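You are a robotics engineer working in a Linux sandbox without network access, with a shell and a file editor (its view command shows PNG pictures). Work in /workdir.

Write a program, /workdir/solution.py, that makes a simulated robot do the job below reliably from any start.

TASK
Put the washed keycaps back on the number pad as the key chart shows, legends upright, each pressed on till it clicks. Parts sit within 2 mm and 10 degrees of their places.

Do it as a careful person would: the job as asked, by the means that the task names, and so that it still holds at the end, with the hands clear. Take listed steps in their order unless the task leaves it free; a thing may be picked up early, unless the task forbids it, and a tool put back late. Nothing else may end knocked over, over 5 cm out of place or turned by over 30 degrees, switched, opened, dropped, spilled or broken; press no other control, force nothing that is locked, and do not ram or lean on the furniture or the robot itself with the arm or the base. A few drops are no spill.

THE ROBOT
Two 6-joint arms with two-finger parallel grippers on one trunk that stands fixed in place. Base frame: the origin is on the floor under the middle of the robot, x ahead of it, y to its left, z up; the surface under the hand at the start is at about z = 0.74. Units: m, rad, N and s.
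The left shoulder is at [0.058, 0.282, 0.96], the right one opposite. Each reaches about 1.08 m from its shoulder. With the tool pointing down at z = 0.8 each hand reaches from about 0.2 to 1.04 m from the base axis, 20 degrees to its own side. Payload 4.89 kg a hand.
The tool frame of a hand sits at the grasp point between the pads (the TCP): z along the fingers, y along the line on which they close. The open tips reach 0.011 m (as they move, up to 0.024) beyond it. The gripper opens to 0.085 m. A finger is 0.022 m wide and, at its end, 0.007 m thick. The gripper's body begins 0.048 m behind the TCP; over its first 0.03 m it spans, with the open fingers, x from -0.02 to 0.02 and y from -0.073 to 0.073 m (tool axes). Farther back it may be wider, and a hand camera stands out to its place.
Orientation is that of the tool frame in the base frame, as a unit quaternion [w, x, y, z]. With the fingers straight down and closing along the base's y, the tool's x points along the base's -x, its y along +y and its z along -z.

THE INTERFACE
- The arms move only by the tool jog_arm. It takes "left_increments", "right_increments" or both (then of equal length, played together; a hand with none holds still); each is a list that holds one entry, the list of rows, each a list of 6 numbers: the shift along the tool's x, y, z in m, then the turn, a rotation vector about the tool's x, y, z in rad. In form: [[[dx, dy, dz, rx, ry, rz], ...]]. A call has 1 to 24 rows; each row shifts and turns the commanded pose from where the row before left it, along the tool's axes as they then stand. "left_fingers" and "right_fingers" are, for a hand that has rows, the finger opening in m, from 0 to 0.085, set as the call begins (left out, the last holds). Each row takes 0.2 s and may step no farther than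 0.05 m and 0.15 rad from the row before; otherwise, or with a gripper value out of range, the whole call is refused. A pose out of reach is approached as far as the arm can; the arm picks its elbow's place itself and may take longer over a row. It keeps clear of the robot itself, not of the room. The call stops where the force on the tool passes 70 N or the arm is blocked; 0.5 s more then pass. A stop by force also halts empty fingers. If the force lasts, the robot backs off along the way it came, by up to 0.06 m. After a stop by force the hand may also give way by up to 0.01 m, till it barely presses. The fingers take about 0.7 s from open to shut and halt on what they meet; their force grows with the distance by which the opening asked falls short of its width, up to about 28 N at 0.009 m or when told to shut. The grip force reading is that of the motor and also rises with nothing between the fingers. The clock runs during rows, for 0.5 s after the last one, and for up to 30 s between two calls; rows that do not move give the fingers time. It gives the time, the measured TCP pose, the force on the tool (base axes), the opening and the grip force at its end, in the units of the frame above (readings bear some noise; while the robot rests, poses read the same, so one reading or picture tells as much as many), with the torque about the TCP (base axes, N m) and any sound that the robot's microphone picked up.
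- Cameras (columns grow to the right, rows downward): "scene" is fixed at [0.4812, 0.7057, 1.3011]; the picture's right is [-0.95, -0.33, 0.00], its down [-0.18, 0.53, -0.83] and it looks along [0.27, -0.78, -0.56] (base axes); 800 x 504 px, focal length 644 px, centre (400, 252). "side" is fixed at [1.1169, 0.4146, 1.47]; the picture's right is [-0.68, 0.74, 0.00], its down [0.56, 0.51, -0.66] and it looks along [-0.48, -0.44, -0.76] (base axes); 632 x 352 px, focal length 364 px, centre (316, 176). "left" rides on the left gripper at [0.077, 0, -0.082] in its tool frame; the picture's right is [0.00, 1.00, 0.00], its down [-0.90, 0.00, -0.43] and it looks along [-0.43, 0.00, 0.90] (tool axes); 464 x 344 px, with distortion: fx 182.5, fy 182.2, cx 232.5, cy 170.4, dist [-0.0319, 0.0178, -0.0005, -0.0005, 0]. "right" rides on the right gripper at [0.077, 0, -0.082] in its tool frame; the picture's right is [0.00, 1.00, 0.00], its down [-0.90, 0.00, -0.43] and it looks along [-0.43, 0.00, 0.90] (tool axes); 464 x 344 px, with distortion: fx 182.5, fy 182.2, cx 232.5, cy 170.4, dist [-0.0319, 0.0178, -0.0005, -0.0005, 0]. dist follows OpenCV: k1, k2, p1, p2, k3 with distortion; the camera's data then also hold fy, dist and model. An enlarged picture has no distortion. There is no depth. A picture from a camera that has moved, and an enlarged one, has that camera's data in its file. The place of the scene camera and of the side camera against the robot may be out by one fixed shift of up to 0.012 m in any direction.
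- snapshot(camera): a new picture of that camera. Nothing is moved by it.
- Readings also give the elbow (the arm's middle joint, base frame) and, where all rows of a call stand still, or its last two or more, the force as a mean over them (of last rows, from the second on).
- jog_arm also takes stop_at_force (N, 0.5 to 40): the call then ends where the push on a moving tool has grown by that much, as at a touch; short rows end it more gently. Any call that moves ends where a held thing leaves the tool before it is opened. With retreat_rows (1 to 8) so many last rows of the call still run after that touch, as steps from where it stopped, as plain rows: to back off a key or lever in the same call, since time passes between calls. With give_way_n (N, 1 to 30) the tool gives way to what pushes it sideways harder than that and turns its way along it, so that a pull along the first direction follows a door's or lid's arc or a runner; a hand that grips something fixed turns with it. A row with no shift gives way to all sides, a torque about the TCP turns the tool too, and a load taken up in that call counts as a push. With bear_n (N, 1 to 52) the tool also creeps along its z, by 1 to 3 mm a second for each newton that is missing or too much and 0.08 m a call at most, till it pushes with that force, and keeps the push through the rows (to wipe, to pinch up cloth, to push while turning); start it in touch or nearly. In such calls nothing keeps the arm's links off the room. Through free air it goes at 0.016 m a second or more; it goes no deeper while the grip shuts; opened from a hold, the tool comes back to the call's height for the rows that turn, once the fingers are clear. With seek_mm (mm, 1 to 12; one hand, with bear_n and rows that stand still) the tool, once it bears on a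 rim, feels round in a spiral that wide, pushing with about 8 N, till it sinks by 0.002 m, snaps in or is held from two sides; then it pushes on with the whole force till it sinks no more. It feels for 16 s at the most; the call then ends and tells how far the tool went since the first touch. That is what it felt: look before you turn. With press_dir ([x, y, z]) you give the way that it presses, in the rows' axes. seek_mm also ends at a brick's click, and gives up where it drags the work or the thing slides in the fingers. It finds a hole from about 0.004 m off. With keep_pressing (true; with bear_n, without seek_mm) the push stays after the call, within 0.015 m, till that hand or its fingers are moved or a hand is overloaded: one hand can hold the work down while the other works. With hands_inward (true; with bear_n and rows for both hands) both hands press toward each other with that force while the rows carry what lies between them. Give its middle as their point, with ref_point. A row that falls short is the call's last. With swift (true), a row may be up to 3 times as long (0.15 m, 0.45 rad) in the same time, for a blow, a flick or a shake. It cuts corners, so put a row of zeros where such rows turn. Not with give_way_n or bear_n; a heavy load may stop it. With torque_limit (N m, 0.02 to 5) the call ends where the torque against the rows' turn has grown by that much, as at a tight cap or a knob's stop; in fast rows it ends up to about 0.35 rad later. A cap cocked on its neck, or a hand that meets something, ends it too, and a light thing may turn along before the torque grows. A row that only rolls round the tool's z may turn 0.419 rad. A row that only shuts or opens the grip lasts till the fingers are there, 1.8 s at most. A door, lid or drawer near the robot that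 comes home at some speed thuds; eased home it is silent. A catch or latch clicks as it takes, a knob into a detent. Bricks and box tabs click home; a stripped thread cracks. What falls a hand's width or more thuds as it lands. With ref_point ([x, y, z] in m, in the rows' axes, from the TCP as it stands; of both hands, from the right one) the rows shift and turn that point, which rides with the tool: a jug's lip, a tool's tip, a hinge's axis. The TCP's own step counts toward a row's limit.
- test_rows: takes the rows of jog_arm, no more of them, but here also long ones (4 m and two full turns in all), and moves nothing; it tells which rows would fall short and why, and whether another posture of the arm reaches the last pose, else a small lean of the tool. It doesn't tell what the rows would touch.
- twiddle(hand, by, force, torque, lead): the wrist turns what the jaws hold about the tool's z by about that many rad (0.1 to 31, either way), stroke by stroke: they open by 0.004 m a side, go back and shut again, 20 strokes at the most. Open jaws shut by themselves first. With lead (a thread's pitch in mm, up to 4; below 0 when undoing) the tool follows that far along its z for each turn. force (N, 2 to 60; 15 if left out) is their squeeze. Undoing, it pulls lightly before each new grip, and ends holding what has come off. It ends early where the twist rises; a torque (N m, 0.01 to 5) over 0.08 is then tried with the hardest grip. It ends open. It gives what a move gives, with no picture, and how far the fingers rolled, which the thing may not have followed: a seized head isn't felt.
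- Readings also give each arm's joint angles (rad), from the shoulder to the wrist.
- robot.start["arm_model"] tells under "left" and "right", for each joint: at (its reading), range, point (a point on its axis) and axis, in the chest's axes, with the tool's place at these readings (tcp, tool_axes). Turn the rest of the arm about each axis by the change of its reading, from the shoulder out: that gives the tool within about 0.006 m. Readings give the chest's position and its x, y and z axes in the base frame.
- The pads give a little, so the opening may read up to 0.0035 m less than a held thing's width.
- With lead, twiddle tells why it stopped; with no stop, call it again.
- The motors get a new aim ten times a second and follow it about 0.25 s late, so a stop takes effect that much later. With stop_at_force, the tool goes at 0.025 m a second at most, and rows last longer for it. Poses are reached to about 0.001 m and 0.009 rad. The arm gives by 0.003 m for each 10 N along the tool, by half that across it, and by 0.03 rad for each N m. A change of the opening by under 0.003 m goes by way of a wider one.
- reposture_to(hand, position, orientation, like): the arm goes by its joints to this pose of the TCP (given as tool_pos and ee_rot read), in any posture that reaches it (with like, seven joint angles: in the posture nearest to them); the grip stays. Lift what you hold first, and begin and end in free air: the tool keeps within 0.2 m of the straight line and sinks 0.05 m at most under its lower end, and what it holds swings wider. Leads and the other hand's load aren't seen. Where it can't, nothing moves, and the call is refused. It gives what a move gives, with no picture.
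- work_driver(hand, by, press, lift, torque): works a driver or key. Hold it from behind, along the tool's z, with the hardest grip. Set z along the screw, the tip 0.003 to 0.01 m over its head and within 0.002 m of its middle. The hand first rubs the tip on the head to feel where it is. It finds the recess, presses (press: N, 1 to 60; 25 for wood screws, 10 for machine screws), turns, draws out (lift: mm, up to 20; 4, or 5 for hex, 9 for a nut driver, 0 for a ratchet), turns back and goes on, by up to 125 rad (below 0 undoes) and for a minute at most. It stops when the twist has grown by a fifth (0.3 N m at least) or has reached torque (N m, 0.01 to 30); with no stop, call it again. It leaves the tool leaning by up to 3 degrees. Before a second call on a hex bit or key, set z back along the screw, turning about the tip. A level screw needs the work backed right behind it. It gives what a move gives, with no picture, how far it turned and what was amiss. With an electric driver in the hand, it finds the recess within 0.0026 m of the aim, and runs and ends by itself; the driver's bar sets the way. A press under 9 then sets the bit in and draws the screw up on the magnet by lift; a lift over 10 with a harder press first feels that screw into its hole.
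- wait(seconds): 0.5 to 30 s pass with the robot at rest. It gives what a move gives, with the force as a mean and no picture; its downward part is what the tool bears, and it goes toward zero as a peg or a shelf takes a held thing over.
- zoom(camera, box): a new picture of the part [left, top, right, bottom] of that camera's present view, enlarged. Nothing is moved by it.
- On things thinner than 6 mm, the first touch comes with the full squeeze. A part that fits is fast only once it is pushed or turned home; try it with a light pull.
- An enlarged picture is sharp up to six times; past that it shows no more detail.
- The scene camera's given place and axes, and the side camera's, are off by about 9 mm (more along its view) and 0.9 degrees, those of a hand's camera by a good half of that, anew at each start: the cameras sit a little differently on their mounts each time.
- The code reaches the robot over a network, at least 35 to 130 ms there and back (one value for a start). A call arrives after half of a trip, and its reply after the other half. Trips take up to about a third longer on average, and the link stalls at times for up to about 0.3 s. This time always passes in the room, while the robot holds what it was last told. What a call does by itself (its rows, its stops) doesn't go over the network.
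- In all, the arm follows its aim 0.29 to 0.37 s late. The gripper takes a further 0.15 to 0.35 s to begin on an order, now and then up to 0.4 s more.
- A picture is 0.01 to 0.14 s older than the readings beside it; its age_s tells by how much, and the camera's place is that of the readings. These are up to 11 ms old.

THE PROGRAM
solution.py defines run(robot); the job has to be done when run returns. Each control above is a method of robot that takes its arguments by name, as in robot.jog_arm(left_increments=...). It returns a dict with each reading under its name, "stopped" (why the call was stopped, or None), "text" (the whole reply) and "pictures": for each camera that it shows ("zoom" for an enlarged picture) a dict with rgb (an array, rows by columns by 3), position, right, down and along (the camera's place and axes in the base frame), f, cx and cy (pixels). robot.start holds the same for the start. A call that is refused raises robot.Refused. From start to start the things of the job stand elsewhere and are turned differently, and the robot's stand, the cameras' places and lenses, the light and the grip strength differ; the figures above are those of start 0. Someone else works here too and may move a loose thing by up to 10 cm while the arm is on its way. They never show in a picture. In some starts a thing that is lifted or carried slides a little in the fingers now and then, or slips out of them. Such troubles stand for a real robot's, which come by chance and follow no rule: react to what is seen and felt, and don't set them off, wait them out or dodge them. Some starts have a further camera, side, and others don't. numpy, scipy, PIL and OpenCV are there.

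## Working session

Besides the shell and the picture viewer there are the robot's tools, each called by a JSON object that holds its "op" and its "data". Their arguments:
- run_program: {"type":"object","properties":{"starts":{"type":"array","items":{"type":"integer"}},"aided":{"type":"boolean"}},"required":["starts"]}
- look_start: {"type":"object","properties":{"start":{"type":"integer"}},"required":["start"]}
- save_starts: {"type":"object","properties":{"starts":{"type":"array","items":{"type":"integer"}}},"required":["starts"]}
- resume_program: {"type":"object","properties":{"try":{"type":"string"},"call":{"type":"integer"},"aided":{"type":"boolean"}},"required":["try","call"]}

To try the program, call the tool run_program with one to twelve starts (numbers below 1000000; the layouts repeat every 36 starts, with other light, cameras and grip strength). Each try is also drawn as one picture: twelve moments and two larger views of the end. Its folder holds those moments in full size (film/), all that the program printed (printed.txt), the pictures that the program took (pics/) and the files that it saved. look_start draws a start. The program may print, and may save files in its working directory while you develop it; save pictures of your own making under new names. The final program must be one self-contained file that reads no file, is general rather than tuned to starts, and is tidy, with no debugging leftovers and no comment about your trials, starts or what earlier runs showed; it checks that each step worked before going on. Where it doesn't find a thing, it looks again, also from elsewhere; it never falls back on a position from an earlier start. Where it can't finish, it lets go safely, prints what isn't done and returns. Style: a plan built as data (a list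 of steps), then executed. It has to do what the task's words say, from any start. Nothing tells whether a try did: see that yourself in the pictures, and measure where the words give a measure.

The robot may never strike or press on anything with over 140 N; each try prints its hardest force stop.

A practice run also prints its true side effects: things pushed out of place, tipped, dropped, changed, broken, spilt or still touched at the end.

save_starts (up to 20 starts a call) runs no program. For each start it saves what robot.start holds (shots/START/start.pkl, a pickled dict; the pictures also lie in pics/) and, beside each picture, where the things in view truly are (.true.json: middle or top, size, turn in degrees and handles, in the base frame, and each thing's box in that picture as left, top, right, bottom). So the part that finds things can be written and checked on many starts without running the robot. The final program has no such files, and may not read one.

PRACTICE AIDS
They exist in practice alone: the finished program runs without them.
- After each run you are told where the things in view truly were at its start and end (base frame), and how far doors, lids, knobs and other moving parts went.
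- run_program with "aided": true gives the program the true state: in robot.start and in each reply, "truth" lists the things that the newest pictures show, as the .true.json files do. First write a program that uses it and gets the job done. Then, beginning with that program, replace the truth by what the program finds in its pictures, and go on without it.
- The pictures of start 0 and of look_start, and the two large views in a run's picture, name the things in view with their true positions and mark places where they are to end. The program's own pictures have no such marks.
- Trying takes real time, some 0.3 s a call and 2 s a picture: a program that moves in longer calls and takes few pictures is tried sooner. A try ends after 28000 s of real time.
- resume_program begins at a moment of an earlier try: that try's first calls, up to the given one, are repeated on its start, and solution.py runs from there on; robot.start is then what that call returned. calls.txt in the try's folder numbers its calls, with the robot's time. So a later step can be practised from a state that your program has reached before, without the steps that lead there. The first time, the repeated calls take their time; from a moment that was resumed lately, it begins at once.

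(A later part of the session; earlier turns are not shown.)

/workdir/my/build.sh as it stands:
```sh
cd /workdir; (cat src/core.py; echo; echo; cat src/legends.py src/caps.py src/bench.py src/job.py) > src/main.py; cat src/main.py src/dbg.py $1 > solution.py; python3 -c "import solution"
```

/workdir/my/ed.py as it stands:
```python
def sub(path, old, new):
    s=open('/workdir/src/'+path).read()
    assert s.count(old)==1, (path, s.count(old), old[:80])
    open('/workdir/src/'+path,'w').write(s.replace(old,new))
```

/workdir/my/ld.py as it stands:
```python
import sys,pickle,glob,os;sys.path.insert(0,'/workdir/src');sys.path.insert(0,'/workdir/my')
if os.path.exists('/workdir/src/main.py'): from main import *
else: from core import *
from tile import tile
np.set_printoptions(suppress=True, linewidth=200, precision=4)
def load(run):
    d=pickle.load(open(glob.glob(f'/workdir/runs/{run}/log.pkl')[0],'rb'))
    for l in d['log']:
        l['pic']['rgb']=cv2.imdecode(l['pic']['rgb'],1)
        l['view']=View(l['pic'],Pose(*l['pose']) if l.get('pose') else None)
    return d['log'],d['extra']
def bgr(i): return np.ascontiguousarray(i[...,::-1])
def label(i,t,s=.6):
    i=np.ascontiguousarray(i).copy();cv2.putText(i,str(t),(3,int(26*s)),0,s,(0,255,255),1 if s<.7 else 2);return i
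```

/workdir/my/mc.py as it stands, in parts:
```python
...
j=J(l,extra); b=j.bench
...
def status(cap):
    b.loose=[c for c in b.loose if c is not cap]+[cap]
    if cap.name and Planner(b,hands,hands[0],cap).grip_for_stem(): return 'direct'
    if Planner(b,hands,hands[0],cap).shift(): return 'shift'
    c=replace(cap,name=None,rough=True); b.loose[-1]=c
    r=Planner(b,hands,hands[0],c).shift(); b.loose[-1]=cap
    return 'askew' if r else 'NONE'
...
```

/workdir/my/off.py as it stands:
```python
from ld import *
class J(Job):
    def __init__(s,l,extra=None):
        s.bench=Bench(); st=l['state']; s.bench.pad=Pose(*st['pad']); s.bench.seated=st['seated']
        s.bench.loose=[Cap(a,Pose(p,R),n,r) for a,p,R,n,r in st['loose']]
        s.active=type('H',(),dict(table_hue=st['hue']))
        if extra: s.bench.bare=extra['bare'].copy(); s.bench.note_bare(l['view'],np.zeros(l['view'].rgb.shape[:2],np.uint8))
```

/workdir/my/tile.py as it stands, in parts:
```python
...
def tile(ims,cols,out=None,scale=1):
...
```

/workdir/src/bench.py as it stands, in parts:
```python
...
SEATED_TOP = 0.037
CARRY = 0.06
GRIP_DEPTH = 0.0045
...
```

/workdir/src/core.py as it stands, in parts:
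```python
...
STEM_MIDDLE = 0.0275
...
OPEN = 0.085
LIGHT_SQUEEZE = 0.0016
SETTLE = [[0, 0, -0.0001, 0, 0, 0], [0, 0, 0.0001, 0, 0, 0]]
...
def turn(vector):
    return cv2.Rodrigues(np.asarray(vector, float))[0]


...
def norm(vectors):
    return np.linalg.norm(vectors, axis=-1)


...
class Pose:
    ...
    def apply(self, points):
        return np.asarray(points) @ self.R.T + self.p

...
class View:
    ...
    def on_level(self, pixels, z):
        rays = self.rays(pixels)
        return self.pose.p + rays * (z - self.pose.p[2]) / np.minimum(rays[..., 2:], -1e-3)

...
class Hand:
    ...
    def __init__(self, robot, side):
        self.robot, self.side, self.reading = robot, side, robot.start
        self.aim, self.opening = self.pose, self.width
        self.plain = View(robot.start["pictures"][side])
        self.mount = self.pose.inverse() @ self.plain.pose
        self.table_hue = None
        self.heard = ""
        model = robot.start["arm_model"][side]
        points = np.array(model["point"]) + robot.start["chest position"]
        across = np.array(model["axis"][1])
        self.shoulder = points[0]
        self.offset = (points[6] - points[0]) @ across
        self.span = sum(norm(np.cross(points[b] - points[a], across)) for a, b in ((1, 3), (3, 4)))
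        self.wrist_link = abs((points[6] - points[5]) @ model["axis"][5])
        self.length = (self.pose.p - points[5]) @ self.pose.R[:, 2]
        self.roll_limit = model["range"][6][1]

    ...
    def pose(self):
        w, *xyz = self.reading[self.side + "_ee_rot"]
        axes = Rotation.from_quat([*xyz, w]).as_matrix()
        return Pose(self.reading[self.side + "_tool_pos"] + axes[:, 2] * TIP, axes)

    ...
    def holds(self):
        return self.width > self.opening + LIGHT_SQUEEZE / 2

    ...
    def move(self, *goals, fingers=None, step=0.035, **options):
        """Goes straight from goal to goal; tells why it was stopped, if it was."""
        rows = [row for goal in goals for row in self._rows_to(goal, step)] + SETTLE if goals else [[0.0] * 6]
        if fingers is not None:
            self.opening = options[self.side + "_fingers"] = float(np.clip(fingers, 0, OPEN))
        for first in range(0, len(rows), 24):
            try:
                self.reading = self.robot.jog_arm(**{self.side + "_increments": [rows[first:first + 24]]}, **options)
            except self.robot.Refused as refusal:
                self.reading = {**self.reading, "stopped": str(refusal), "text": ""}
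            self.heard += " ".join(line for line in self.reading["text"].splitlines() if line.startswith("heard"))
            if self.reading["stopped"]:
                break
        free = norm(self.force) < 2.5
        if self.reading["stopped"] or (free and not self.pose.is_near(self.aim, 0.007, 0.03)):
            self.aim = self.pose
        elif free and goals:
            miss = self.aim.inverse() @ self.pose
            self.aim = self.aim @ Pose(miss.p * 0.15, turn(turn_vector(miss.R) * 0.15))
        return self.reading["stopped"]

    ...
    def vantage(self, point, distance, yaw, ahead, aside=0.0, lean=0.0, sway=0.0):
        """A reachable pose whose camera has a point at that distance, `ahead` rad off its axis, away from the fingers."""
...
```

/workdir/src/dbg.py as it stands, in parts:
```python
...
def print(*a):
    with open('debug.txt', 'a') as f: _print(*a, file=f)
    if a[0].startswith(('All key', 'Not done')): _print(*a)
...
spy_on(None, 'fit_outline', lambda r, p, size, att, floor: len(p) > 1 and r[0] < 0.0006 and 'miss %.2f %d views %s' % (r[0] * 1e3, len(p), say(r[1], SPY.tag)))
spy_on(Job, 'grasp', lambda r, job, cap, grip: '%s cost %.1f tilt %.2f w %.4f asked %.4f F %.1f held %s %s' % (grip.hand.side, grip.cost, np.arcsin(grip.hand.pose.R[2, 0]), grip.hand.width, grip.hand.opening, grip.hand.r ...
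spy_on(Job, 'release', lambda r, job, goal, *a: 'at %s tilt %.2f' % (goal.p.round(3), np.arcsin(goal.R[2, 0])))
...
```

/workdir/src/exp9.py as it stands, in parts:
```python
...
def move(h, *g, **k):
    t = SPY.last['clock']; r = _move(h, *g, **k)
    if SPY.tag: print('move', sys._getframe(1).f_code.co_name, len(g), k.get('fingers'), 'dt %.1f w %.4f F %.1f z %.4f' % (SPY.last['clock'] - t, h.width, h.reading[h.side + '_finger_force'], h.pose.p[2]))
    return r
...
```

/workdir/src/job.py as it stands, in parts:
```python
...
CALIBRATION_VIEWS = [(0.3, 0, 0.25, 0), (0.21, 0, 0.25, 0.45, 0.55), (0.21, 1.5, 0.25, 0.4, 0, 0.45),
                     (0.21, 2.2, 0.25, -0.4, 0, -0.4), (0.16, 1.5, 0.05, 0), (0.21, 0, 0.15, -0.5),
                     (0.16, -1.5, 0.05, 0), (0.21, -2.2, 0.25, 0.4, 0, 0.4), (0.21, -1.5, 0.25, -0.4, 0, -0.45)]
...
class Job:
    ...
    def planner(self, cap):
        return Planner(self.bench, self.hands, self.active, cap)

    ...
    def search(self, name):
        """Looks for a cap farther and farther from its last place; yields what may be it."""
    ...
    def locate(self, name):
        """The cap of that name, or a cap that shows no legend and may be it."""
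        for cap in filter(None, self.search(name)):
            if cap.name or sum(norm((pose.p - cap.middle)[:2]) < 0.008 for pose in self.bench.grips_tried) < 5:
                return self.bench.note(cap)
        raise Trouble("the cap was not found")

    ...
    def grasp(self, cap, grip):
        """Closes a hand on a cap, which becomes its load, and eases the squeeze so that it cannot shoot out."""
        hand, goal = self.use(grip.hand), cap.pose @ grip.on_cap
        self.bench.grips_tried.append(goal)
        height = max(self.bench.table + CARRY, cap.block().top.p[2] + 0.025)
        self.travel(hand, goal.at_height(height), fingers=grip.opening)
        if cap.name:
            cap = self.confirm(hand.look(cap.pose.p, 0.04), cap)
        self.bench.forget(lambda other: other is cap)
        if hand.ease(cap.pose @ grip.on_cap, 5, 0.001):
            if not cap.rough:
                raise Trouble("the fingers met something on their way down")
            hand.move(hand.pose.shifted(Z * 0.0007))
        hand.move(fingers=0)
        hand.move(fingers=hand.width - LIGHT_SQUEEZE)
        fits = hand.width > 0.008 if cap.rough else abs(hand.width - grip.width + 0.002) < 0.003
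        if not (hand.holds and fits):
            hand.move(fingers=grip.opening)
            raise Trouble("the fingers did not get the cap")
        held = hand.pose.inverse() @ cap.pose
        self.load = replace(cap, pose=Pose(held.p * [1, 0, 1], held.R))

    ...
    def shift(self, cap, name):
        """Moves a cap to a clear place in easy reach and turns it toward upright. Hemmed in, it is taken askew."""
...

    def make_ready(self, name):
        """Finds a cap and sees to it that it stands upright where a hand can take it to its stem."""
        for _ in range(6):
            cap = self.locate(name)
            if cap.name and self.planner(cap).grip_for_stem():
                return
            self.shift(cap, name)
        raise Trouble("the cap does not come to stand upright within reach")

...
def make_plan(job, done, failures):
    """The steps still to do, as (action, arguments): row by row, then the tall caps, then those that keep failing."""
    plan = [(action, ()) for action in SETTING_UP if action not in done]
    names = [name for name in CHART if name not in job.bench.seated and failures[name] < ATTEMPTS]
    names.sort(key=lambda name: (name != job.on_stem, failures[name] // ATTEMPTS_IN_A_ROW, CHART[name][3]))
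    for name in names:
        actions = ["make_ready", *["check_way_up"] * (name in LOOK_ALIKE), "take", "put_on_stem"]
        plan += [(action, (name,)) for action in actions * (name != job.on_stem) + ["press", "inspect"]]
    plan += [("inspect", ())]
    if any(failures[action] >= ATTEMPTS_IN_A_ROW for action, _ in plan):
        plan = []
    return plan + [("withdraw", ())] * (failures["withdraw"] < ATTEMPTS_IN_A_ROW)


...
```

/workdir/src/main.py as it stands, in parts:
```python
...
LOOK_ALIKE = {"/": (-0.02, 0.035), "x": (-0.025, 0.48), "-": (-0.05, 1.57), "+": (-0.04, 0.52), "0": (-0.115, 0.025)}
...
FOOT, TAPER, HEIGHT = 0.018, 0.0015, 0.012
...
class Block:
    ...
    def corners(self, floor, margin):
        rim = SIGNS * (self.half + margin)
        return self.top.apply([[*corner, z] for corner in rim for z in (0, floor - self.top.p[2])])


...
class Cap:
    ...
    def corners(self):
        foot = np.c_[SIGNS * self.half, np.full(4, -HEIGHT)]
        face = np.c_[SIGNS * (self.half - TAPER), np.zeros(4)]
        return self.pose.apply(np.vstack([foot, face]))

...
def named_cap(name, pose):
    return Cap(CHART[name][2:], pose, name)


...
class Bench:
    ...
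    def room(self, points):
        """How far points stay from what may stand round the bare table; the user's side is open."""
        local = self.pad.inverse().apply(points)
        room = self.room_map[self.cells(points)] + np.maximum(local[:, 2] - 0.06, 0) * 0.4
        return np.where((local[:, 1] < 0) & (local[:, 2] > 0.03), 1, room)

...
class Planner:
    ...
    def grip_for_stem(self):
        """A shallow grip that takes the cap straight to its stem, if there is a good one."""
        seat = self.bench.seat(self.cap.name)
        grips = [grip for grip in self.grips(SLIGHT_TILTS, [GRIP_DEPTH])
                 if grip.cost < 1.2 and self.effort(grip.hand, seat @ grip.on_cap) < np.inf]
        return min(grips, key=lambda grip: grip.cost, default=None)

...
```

```bash
cd /workdir; for d in runs/027*; do echo == $d; grep -h -E "LIES|did not work|thud" $d/debug.txt | sed -e 's/; the commanded pose.*//' -e 's/stopped in //' | cut -c1-110; done
```

```text
== runs/027_start1
put_on_stem 8 did not work: row 22 (left hand): the held thing left the tool
   180 recover LIES 8 18 mm from last place, pad-local [  72. -134.    6.] tilt 0
make_ready 9 did not work: the fingers did not get the cap
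   213 recover LIES 9 56 mm from last place, pad-local [114. 155.   6.] tilt 0
put_on_stem 6 did not work: row 24 (left hand): the held thing left the tool
   289 recover LIES 6 13 mm from last place, pad-local [-53. -86.   6.] tilt 0
put_on_stem 6 did not work: row 2 (left hand): the held thing left the tool
   307 recover LIES 6 14 mm from last place, pad-local [23. -5. 30.] tilt 22
put_on_stem 3 did not work: row 16 (left hand): the held thing left the tool
   377 recover LIES 3 16 mm from last place, pad-local [  24. -100.    8.] tilt 97
put_on_stem 0 did not work: the cap has moved in the fingers
   441 recover LIES 0 1 mm from last place, pad-local [ -21. -120.    6.] tilt 0
put_on_stem Del did not work: row 11 (left hand): the held thing left the tool
== runs/027_start10
put_on_stem 7 did not work: row 17 (left hand): the held thing left the tool
   166 recover LIES 7 3 mm from last place, pad-local [-123.   55.    6.] tilt 0
put_on_stem 9 did not work: row 5 (left hand): the held thing left the tool
   218 recover LIES 9 72 mm from last place, pad-local [187. -19.   6.] tilt 0
put_on_stem Del did not work: row 9 (left hand): the held thing left the tool
== runs/027_start12
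put_on_stem / did not work: row 24 (left hand): the held thing left the tool
   107 recover LIES / 34 mm from last place, pad-local [-74.  16.   6.] tilt 0
== runs/027_start14
take x did not work: the fingers did not get the cap
   129 recover LIES x 99 mm from last place, pad-local [289. 113.   6.] tilt 0
check_way_up x did not work: the cap is no longer as it was seen
   138 recover LIES x 0 mm from last place, pad-local [289. 113.   6.] tilt 0
check_way_up x did not work: the cap is no longer as it was seen
   147 recover LIES x 0 mm from last place, pad-local [289. 113.   6.] tilt 0
check_way_up x did not work: the cap is no longer as it was seen
   157 recover LIES x 0 mm from last place, pad-local [289. 113.   6.] tilt 0
check_way_up x did not work: the cap is no longer as it was seen
   166 recover LIES x 0 mm from last place, pad-local [289. 113.   6.] tilt 0
check_way_up x did not work: the cap is no longer as it was seen
   175 recover LIES x 0 mm from last place, pad-local [289. 113.   6.] tilt 0
put_on_stem 6 did not work: row 11 (left hand): the held thing left the tool
   295 recover LIES 6 2 mm from last place, pad-local [ 9.  1. 32.] tilt 0
check_way_up x did not work: the cap is no longer as it was seen
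   440 recover LIES x 1 mm from last place, pad-local [289. 113.   6.] tilt 0
check_way_up x did not work: the cap is no longer as it was seen
   450 recover LIES x 0 mm from last place, pad-local [289. 113.   6.] tilt 0
check_way_up x did not work: the cap is no longer as it was seen
   459 recover LIES x 0 mm from last place, pad-local [289. 113.   6.] tilt 0
check_way_up x did not work: the cap is no longer as it was seen
   468 recover LIES x 1 mm from last place, pad-local [289. 113.   6.] tilt 0
== runs/027_start18
take 4 did not work: the fingers did not get the cap
   216 recover LIES 4 1 mm from last place, pad-local [-91.  84.   6.] tilt 0
put_on_stem 4 did not work: the cap has moved in the fingers
   235 recover LIES 4 0 mm from last place, pad-local [-100.  -40.    6.] tilt 0
put_on_stem 5 did not work: row 24 (left hand): the held thing left the tool
   266 recover LIES 5 17 mm from last place, pad-local [ -2. -17.  32.] tilt 41
put_on_stem 3 did not work: row 8 (left hand): the held thing left the tool
   355 recover LIES 3 8 mm from last place, pad-local [   8. -104.    8.] tilt 97
== runs/027_start20
== runs/027_start21
put_on_stem Num did not work: row 14 (left hand): the held thing left the tool
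   83 recover LIES Num 28 mm from last place, pad-local [70. 43.  6.] tilt 180
put_on_stem - did not work: row 8 (left hand): the held thing left the tool
   218 recover LIES - 22 mm from last place, pad-local [-133.  -47.    6.] tilt 0
put_on_stem 5 did not work: row 10 (right hand): the held thing left the tool
   324 recover LIES 5 25 mm from last place, pad-local [259. 110.   6.] tilt 0
make_ready Enter did not work: row 11 (left hand): the held thing left the tool
   502 recover LIES Enter 94 mm from last place, pad-local [-72.  46.   9.] tilt 170
== runs/027_start5
put_on_stem Num did not work: the cap has moved in the fingers
   86 recover LIES Num 261 mm from last place, pad-local [231.  43.   8.] tilt 97
put_on_stem 3 did not work: row 7 (right hand): the held thing left the tool
   346 recover LIES 3 11 mm from last place, pad-local [-142. -163.    6.] tilt 0
```

```bash
cd /workdir/my; grep -E "check_way_up/|right_way" ../runs/027_start14/debug.txt | head -5 | cut -c1-170; grep -B3 -A8 "take 4 did" ../runs/027_start18/debug.txt | cut -c1-200; grep -B3 "Num did" ../runs/027_start5/debug.txt | cut -c1-200; python3 - <<'E'
from off import *
log,extra=load('027_start14')
ims=[]
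for l in log:
    if 130<=l['n']<=136: 
        print(l['n'],l['stack'][:4],l['cam'],l['reading'].get(l['cam']+'_tool_pos'),l['view'].pose.p); ims.append(label(bgr(l['view'].rgb),l['n']))
tile(ims,3,'o.png',.9)
E
grep -h " grasp " ../runs/027*/debug.txt | python3 -c "
import sys,re,numpy as np
a=np.array([[float(x) for x in re.search(r'w (\S+) asked (\S+) F (\S+)',l).groups()] for l in sys.stdin]); d=(a[:,0]-a[:,1])*1e3; print(len(a),np.sort(d)[[0,1,2,3,4,-3,-2,-1]],np.sort(a[:,2])[[0,1,2,3,4,-3,-2,-1]])"
```

```text
   98 right_way_up 2 views, turned 180, [(-90, -0.03), (0, -0.04), (90, 0.03), (180, 0.04)]
   119 right_way_up 2 views, turned -0, [(90, 0.53), (0, -0.0), (180, 0.05), (-90, -0.49)]
   134 find_legend check_way_up/confirm x 0.40 shift [-0.5  0.2  0. ] yaw 3 w 0.0399 true-est [-0.3  0.1 -0. ] yaw 1 tilt 0
   143 find_legend check_way_up/confirm x 0.14 shift [ 0.5  0.4 -0. ] yaw -9 w 0.0399 true-est [-0.1 -0.4 -0. ] yaw 0 tilt 0
   153 find_legend check_way_up/confirm x 0.33 shift [0.2 0.2 0. ] yaw 3 w 0.0402 true-est [ 0.1 -0.1 -0. ] yaw 0 tilt 0
   160 grasp left cost 0.1 tilt 0.00 w 0.0153 asked 0.0137 F 4.2 held [ 0.6  0.  -3.9] 7 at [0.706 0.082 0.746] lean 0 | true-est [-0.5  0.2 -0. ] yaw 0 tilt 0
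   179 grasp right cost 0.1 tilt 0.00 w 0.0152 asked 0.0136 F 3.8 held [ 0.1 -0.  -4.2] 8 at [ 0.814 -0.127  0.746] lean 0 | true-est [ 0.4  0.7 -0. ] yaw -0 tilt 1
   195 grasp right cost 0.0 tilt -0.00 w 0.0153 asked 0.0137 F 3.9 held [ 0.1 -0.  -3.8] 9 at [0.62  0.13  0.746] lean 0 | true-est [ 0.4 -0.2 -0. ] yaw -0 tilt 1
take 4 did not work: the fingers did not get the cap
   215 find_legend recover/sits_on_stem 4 0.18 shift [-1.2  4.8 -0. ] yaw 15 w 0.0402 true-est [ 84.   62.5 -25. ] yaw 104 tilt 0
   216 recover LIES 4 1 mm from last place, pad-local [-91.  84.   6.] tilt 0
   224 grasp left cost 0.0 tilt -0.00 w 0.0156 asked 0.0140 F 4.0 held [ 0.  -0.  -4.6] 4 at [0.904 0.131 0.746] lean 0 | true-est [ 0.1  0.  -0. ] yaw 0 tilt 0
   226 find_legend run/put_on_stem 4 0.93 shift [ 1.6 -0.1 -0. ] yaw 1 w 0.0149 true-est [-0.  0. -2.] yaw 1 tilt 1
put_on_stem 4 did not work: the cap has moved in the fingers
   >> call 229 410.7 stopped in row 20 (left hand): the force on the tool changed by as much as was asked; the commanded pose now lies on the row's line, as far along as the tool got [0.7797 0.1399 0.
   231 release at [0.78  0.14  0.742] tilt -0.00
   234 find_legend recover/sits_on_stem 4 0.16 shift [-1.9  3.  -0. ] yaw 15 w 0.0402 true-est [-40.   71.5 -25. ] yaw 180 tilt 0
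   72 survey missing []
   78 grasp right cost 0.7 tilt 0.24 w 0.0158 asked 0.0142 F 2.1 held [-0.3  0.  -2.2] Num at [ 0.857 -0.25   0.746] lean 0 | true-est [ 0.3 -0.3  0.1] yaw 1 tilt 0
   81 find_legend run/put_on_stem Num 0.20 shift [-0.  -0.1 -0. ] yaw 3 w 0.0144 true-est [   4.4 -260.6  -47.8] yaw -66 tilt 97
put_on_stem Num did not work: the cap has moved in the fingers
131 ['look', 'look_down', 'scan', 'new'] right [0.8681, -0.2187, 0.9879] [ 0.7909 -0.2204  1.067 ]
132 ['look', 'scan', 'new', 'search'] right [0.8681, -0.2187, 0.9879] [ 0.7909 -0.2204  1.067 ]
134 ['look', 'look_closely', 'check_way_up', 'run'] right [0.9294, -0.2464, 0.8283] [ 0.973  -0.3098  0.9075]
169 [0.9 1.  1.2 1.3 1.3 2.1 2.2 2.2] [ 1.8  2.1  2.4  2.4  2.6 16.4 17.  17.2]
```

View /workdir/my/o.png

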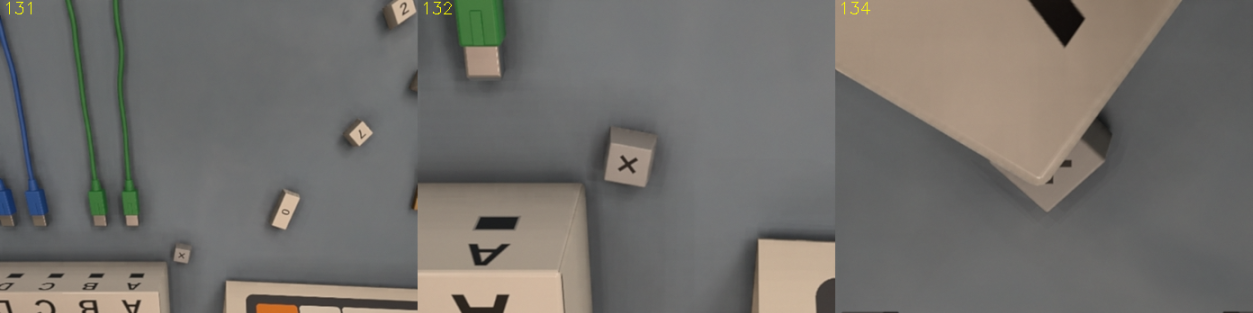

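```bash
cd /workdir && python3 - <<'E'
import sys; sys.path.insert(0,'my')
from ed import sub
sub('core.py','LIGHT_SQUEEZE = 0.0016','LIGHT_SQUEEZE = 0.0018')
sub('core.py','self.aim, self.opening = self.pose, self.width','self.aim = self.pose')
sub('core.py','return self.width > self.opening + LIGHT_SQUEEZE / 2','return self.width > 0.008 and self.reading[self.side + "_finger_force"] > 0.8')
sub('core.py','self.opening = options[','options[')
sub('dbg.py',"w %.4f asked %.4f F","w %.4f F")
sub('dbg.py'," grip.hand.opening,","")
sub('job.py', '''        fits = hand.width > 0.008 if cap.rough else abs(hand.width - grip.width + 0.002) < 0.003
        if not (hand.holds and fits):
''', '''        if not hand.holds or (not cap.rough and abs(hand.width - grip.width + 0.002) > 0.003):
''')
sub('job.py', '''            cap = self.locate(name)
            if cap.name and self.planner(cap).grip_for_stem():
                return
''', '''            cap = self.locate(name)
            screened = name in LOOK_ALIKE and self.bench.room([cap.middle + Z * 0.04])[0] < 0.035
            if cap.name and not screened and self.planner(cap).grip_for_stem():
                return
''')
sub('job.py', '''    def make_ready(self, name):
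        """Finds a cap and sees to it that it stands upright where a hand can take it to its stem."""''', '''    def move_aside(self, name):
        self.shift(self.locate(name), name)

    def make_ready(self, name):
        """Finds a cap and sees to it that it stands upright, in plain view, where a hand can take it to its stem."""''')
sub('job.py', '''        actions = ["make_ready", *["check_way_up"] * (name in LOOK_ALIKE), "take", "put_on_stem"]
        plan += [(action, (name,)) for action in actions * (name != job.on_stem) + ["press", "inspect"]]
''', '''        fetch = name != job.on_stem
        needed = {"move_aside": fetch and failures[name] % 4 == 3, "make_ready": fetch,
                  "check_way_up": fetch and name in LOOK_ALIKE, "take": fetch, "put_on_stem": fetch,
                  "press": True, "inspect": True}
        plan += [(action, (name,)) for action in needed if needed[action]]
''')
E
sh my/build.sh; python3 - <<'E'
import json,glob
seen=set()
for f in glob.glob('/workdir/shots/14/**/*.true.json',recursive=True):
    d=json.load(open(f))
    for t in (d if isinstance(d,list) else d.get('things',d)):
        if 'keycap' not in str(t)[:40] and str(t)[:25] not in seen: seen.add(str(t)[:25]); print(str(t)[:200])
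E
cat > my/mc2.py <<'E'
import mc
from mc import *
log,extra=load('027_start14'); j=J(log[-1],extra); mc.b=b=j.bench; p0=b.pad.p.copy()
rng=np.random.default_rng(1); C=Counter(); t=time.time()
while time.time()-t<200:
    b.pad=Pose(np.array([rng.choice([.82,.87]),rng.choice([.04,.09,.14]),p0[2]]),b.pad.R); b.loose=[]
    loc=np.array([rng.uniform(-.26,.38),rng.uniform(-.23,.19),HEIGHT]); p=b.pad.apply(loc)
    cap=named_cap(rng.choice(['1','1','0']),Pose(p,turn(Z*rng.uniform(-3.14,3.14))))
    r=b.room(cap.corners()).min()
    if r<0.004 or norm(p[:2])>1.07 or (abs(loc[:2])<[.08,.09]).all() or (r>0.04 and norm(p[:2])<.97): continue
    s=status(cap); C[s]+=1
    if s=='NONE': print(cap.name,loc[:2].round(3),p[:2].round(3),'r %.3f room %.3f'%(norm(p[:2]),r))
print(C)
E
cd my; python3 mc2.py | tail -25
```

```text
[0.87   0.0399 0.74  ] 17
Counter({'direct': 368, 'shift': 110, 'askew': 2})
```

```bash
cd /workdir/my; python3 - <<'E'
from off import *
log,extra=load('027_start14')
v={l['n']:l['view'] for l in log}
for z in np.arange(.78,.83,.005): print(round(z,3), norm(v[132].on_level([191,300],z)-v[134].on_level([228,205],z)).round(4), v[134].on_level([228,205],z))
E
```

```text
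0.78 0.0211 [ 0.9391 -0.2563  0.78  ]
0.785 0.0165 [ 0.9404 -0.2584  0.785 ]
0.79 0.0121 [ 0.9417 -0.2605  0.79  ]
0.795 0.0087 [ 0.9431 -0.2626  0.795 ]
0.8 0.0075 [ 0.9444 -0.2647  0.8   ]
0.805 0.0095 [ 0.9457 -0.2668  0.805 ]
0.81 0.0132 [ 0.9471 -0.2689  0.81  ]
0.815 0.0177 [ 0.9484 -0.271   0.815 ]
0.82 0.0224 [ 0.9497 -0.2731  0.82  ]
0.825 0.0273 [ 0.951  -0.2752  0.825 ]
```

```bash
cd /workdir && sed -i 's/^CARRY = 0.06$/CARRY = 0.066/' src/bench.py && sh my/build.sh src/exp8.py && cd my && python3 - <<'E'
from mc import *
for x in (.82,.87):
  for h in hands: print([round(float(h.vantage(np.array([x,.04,.74+STEM_MIDDLE]),*v).p[2]-.74),3) for v in CALIBRATION_VIEWS if h.vantage(np.array([x,.04,.74+STEM_MIDDLE]),*v)])
E
```

```text
[0.87   0.0399 0.74  ] 17
[0.216, 0.116, 0.133, 0.111, 0.069, 0.098, 0.069, 0.111, 0.126]
[0.217, 0.116, 0.132, 0.112, 0.069, 0.1, 0.069, 0.112, 0.138]
[0.217, 0.116, 0.138, 0.111, 0.069, 0.099, 0.069, 0.111, 0.133]
[0.216, 0.116, 0.138, 0.112, 0.069, 0.102, 0.069, 0.112, 0.145]
```

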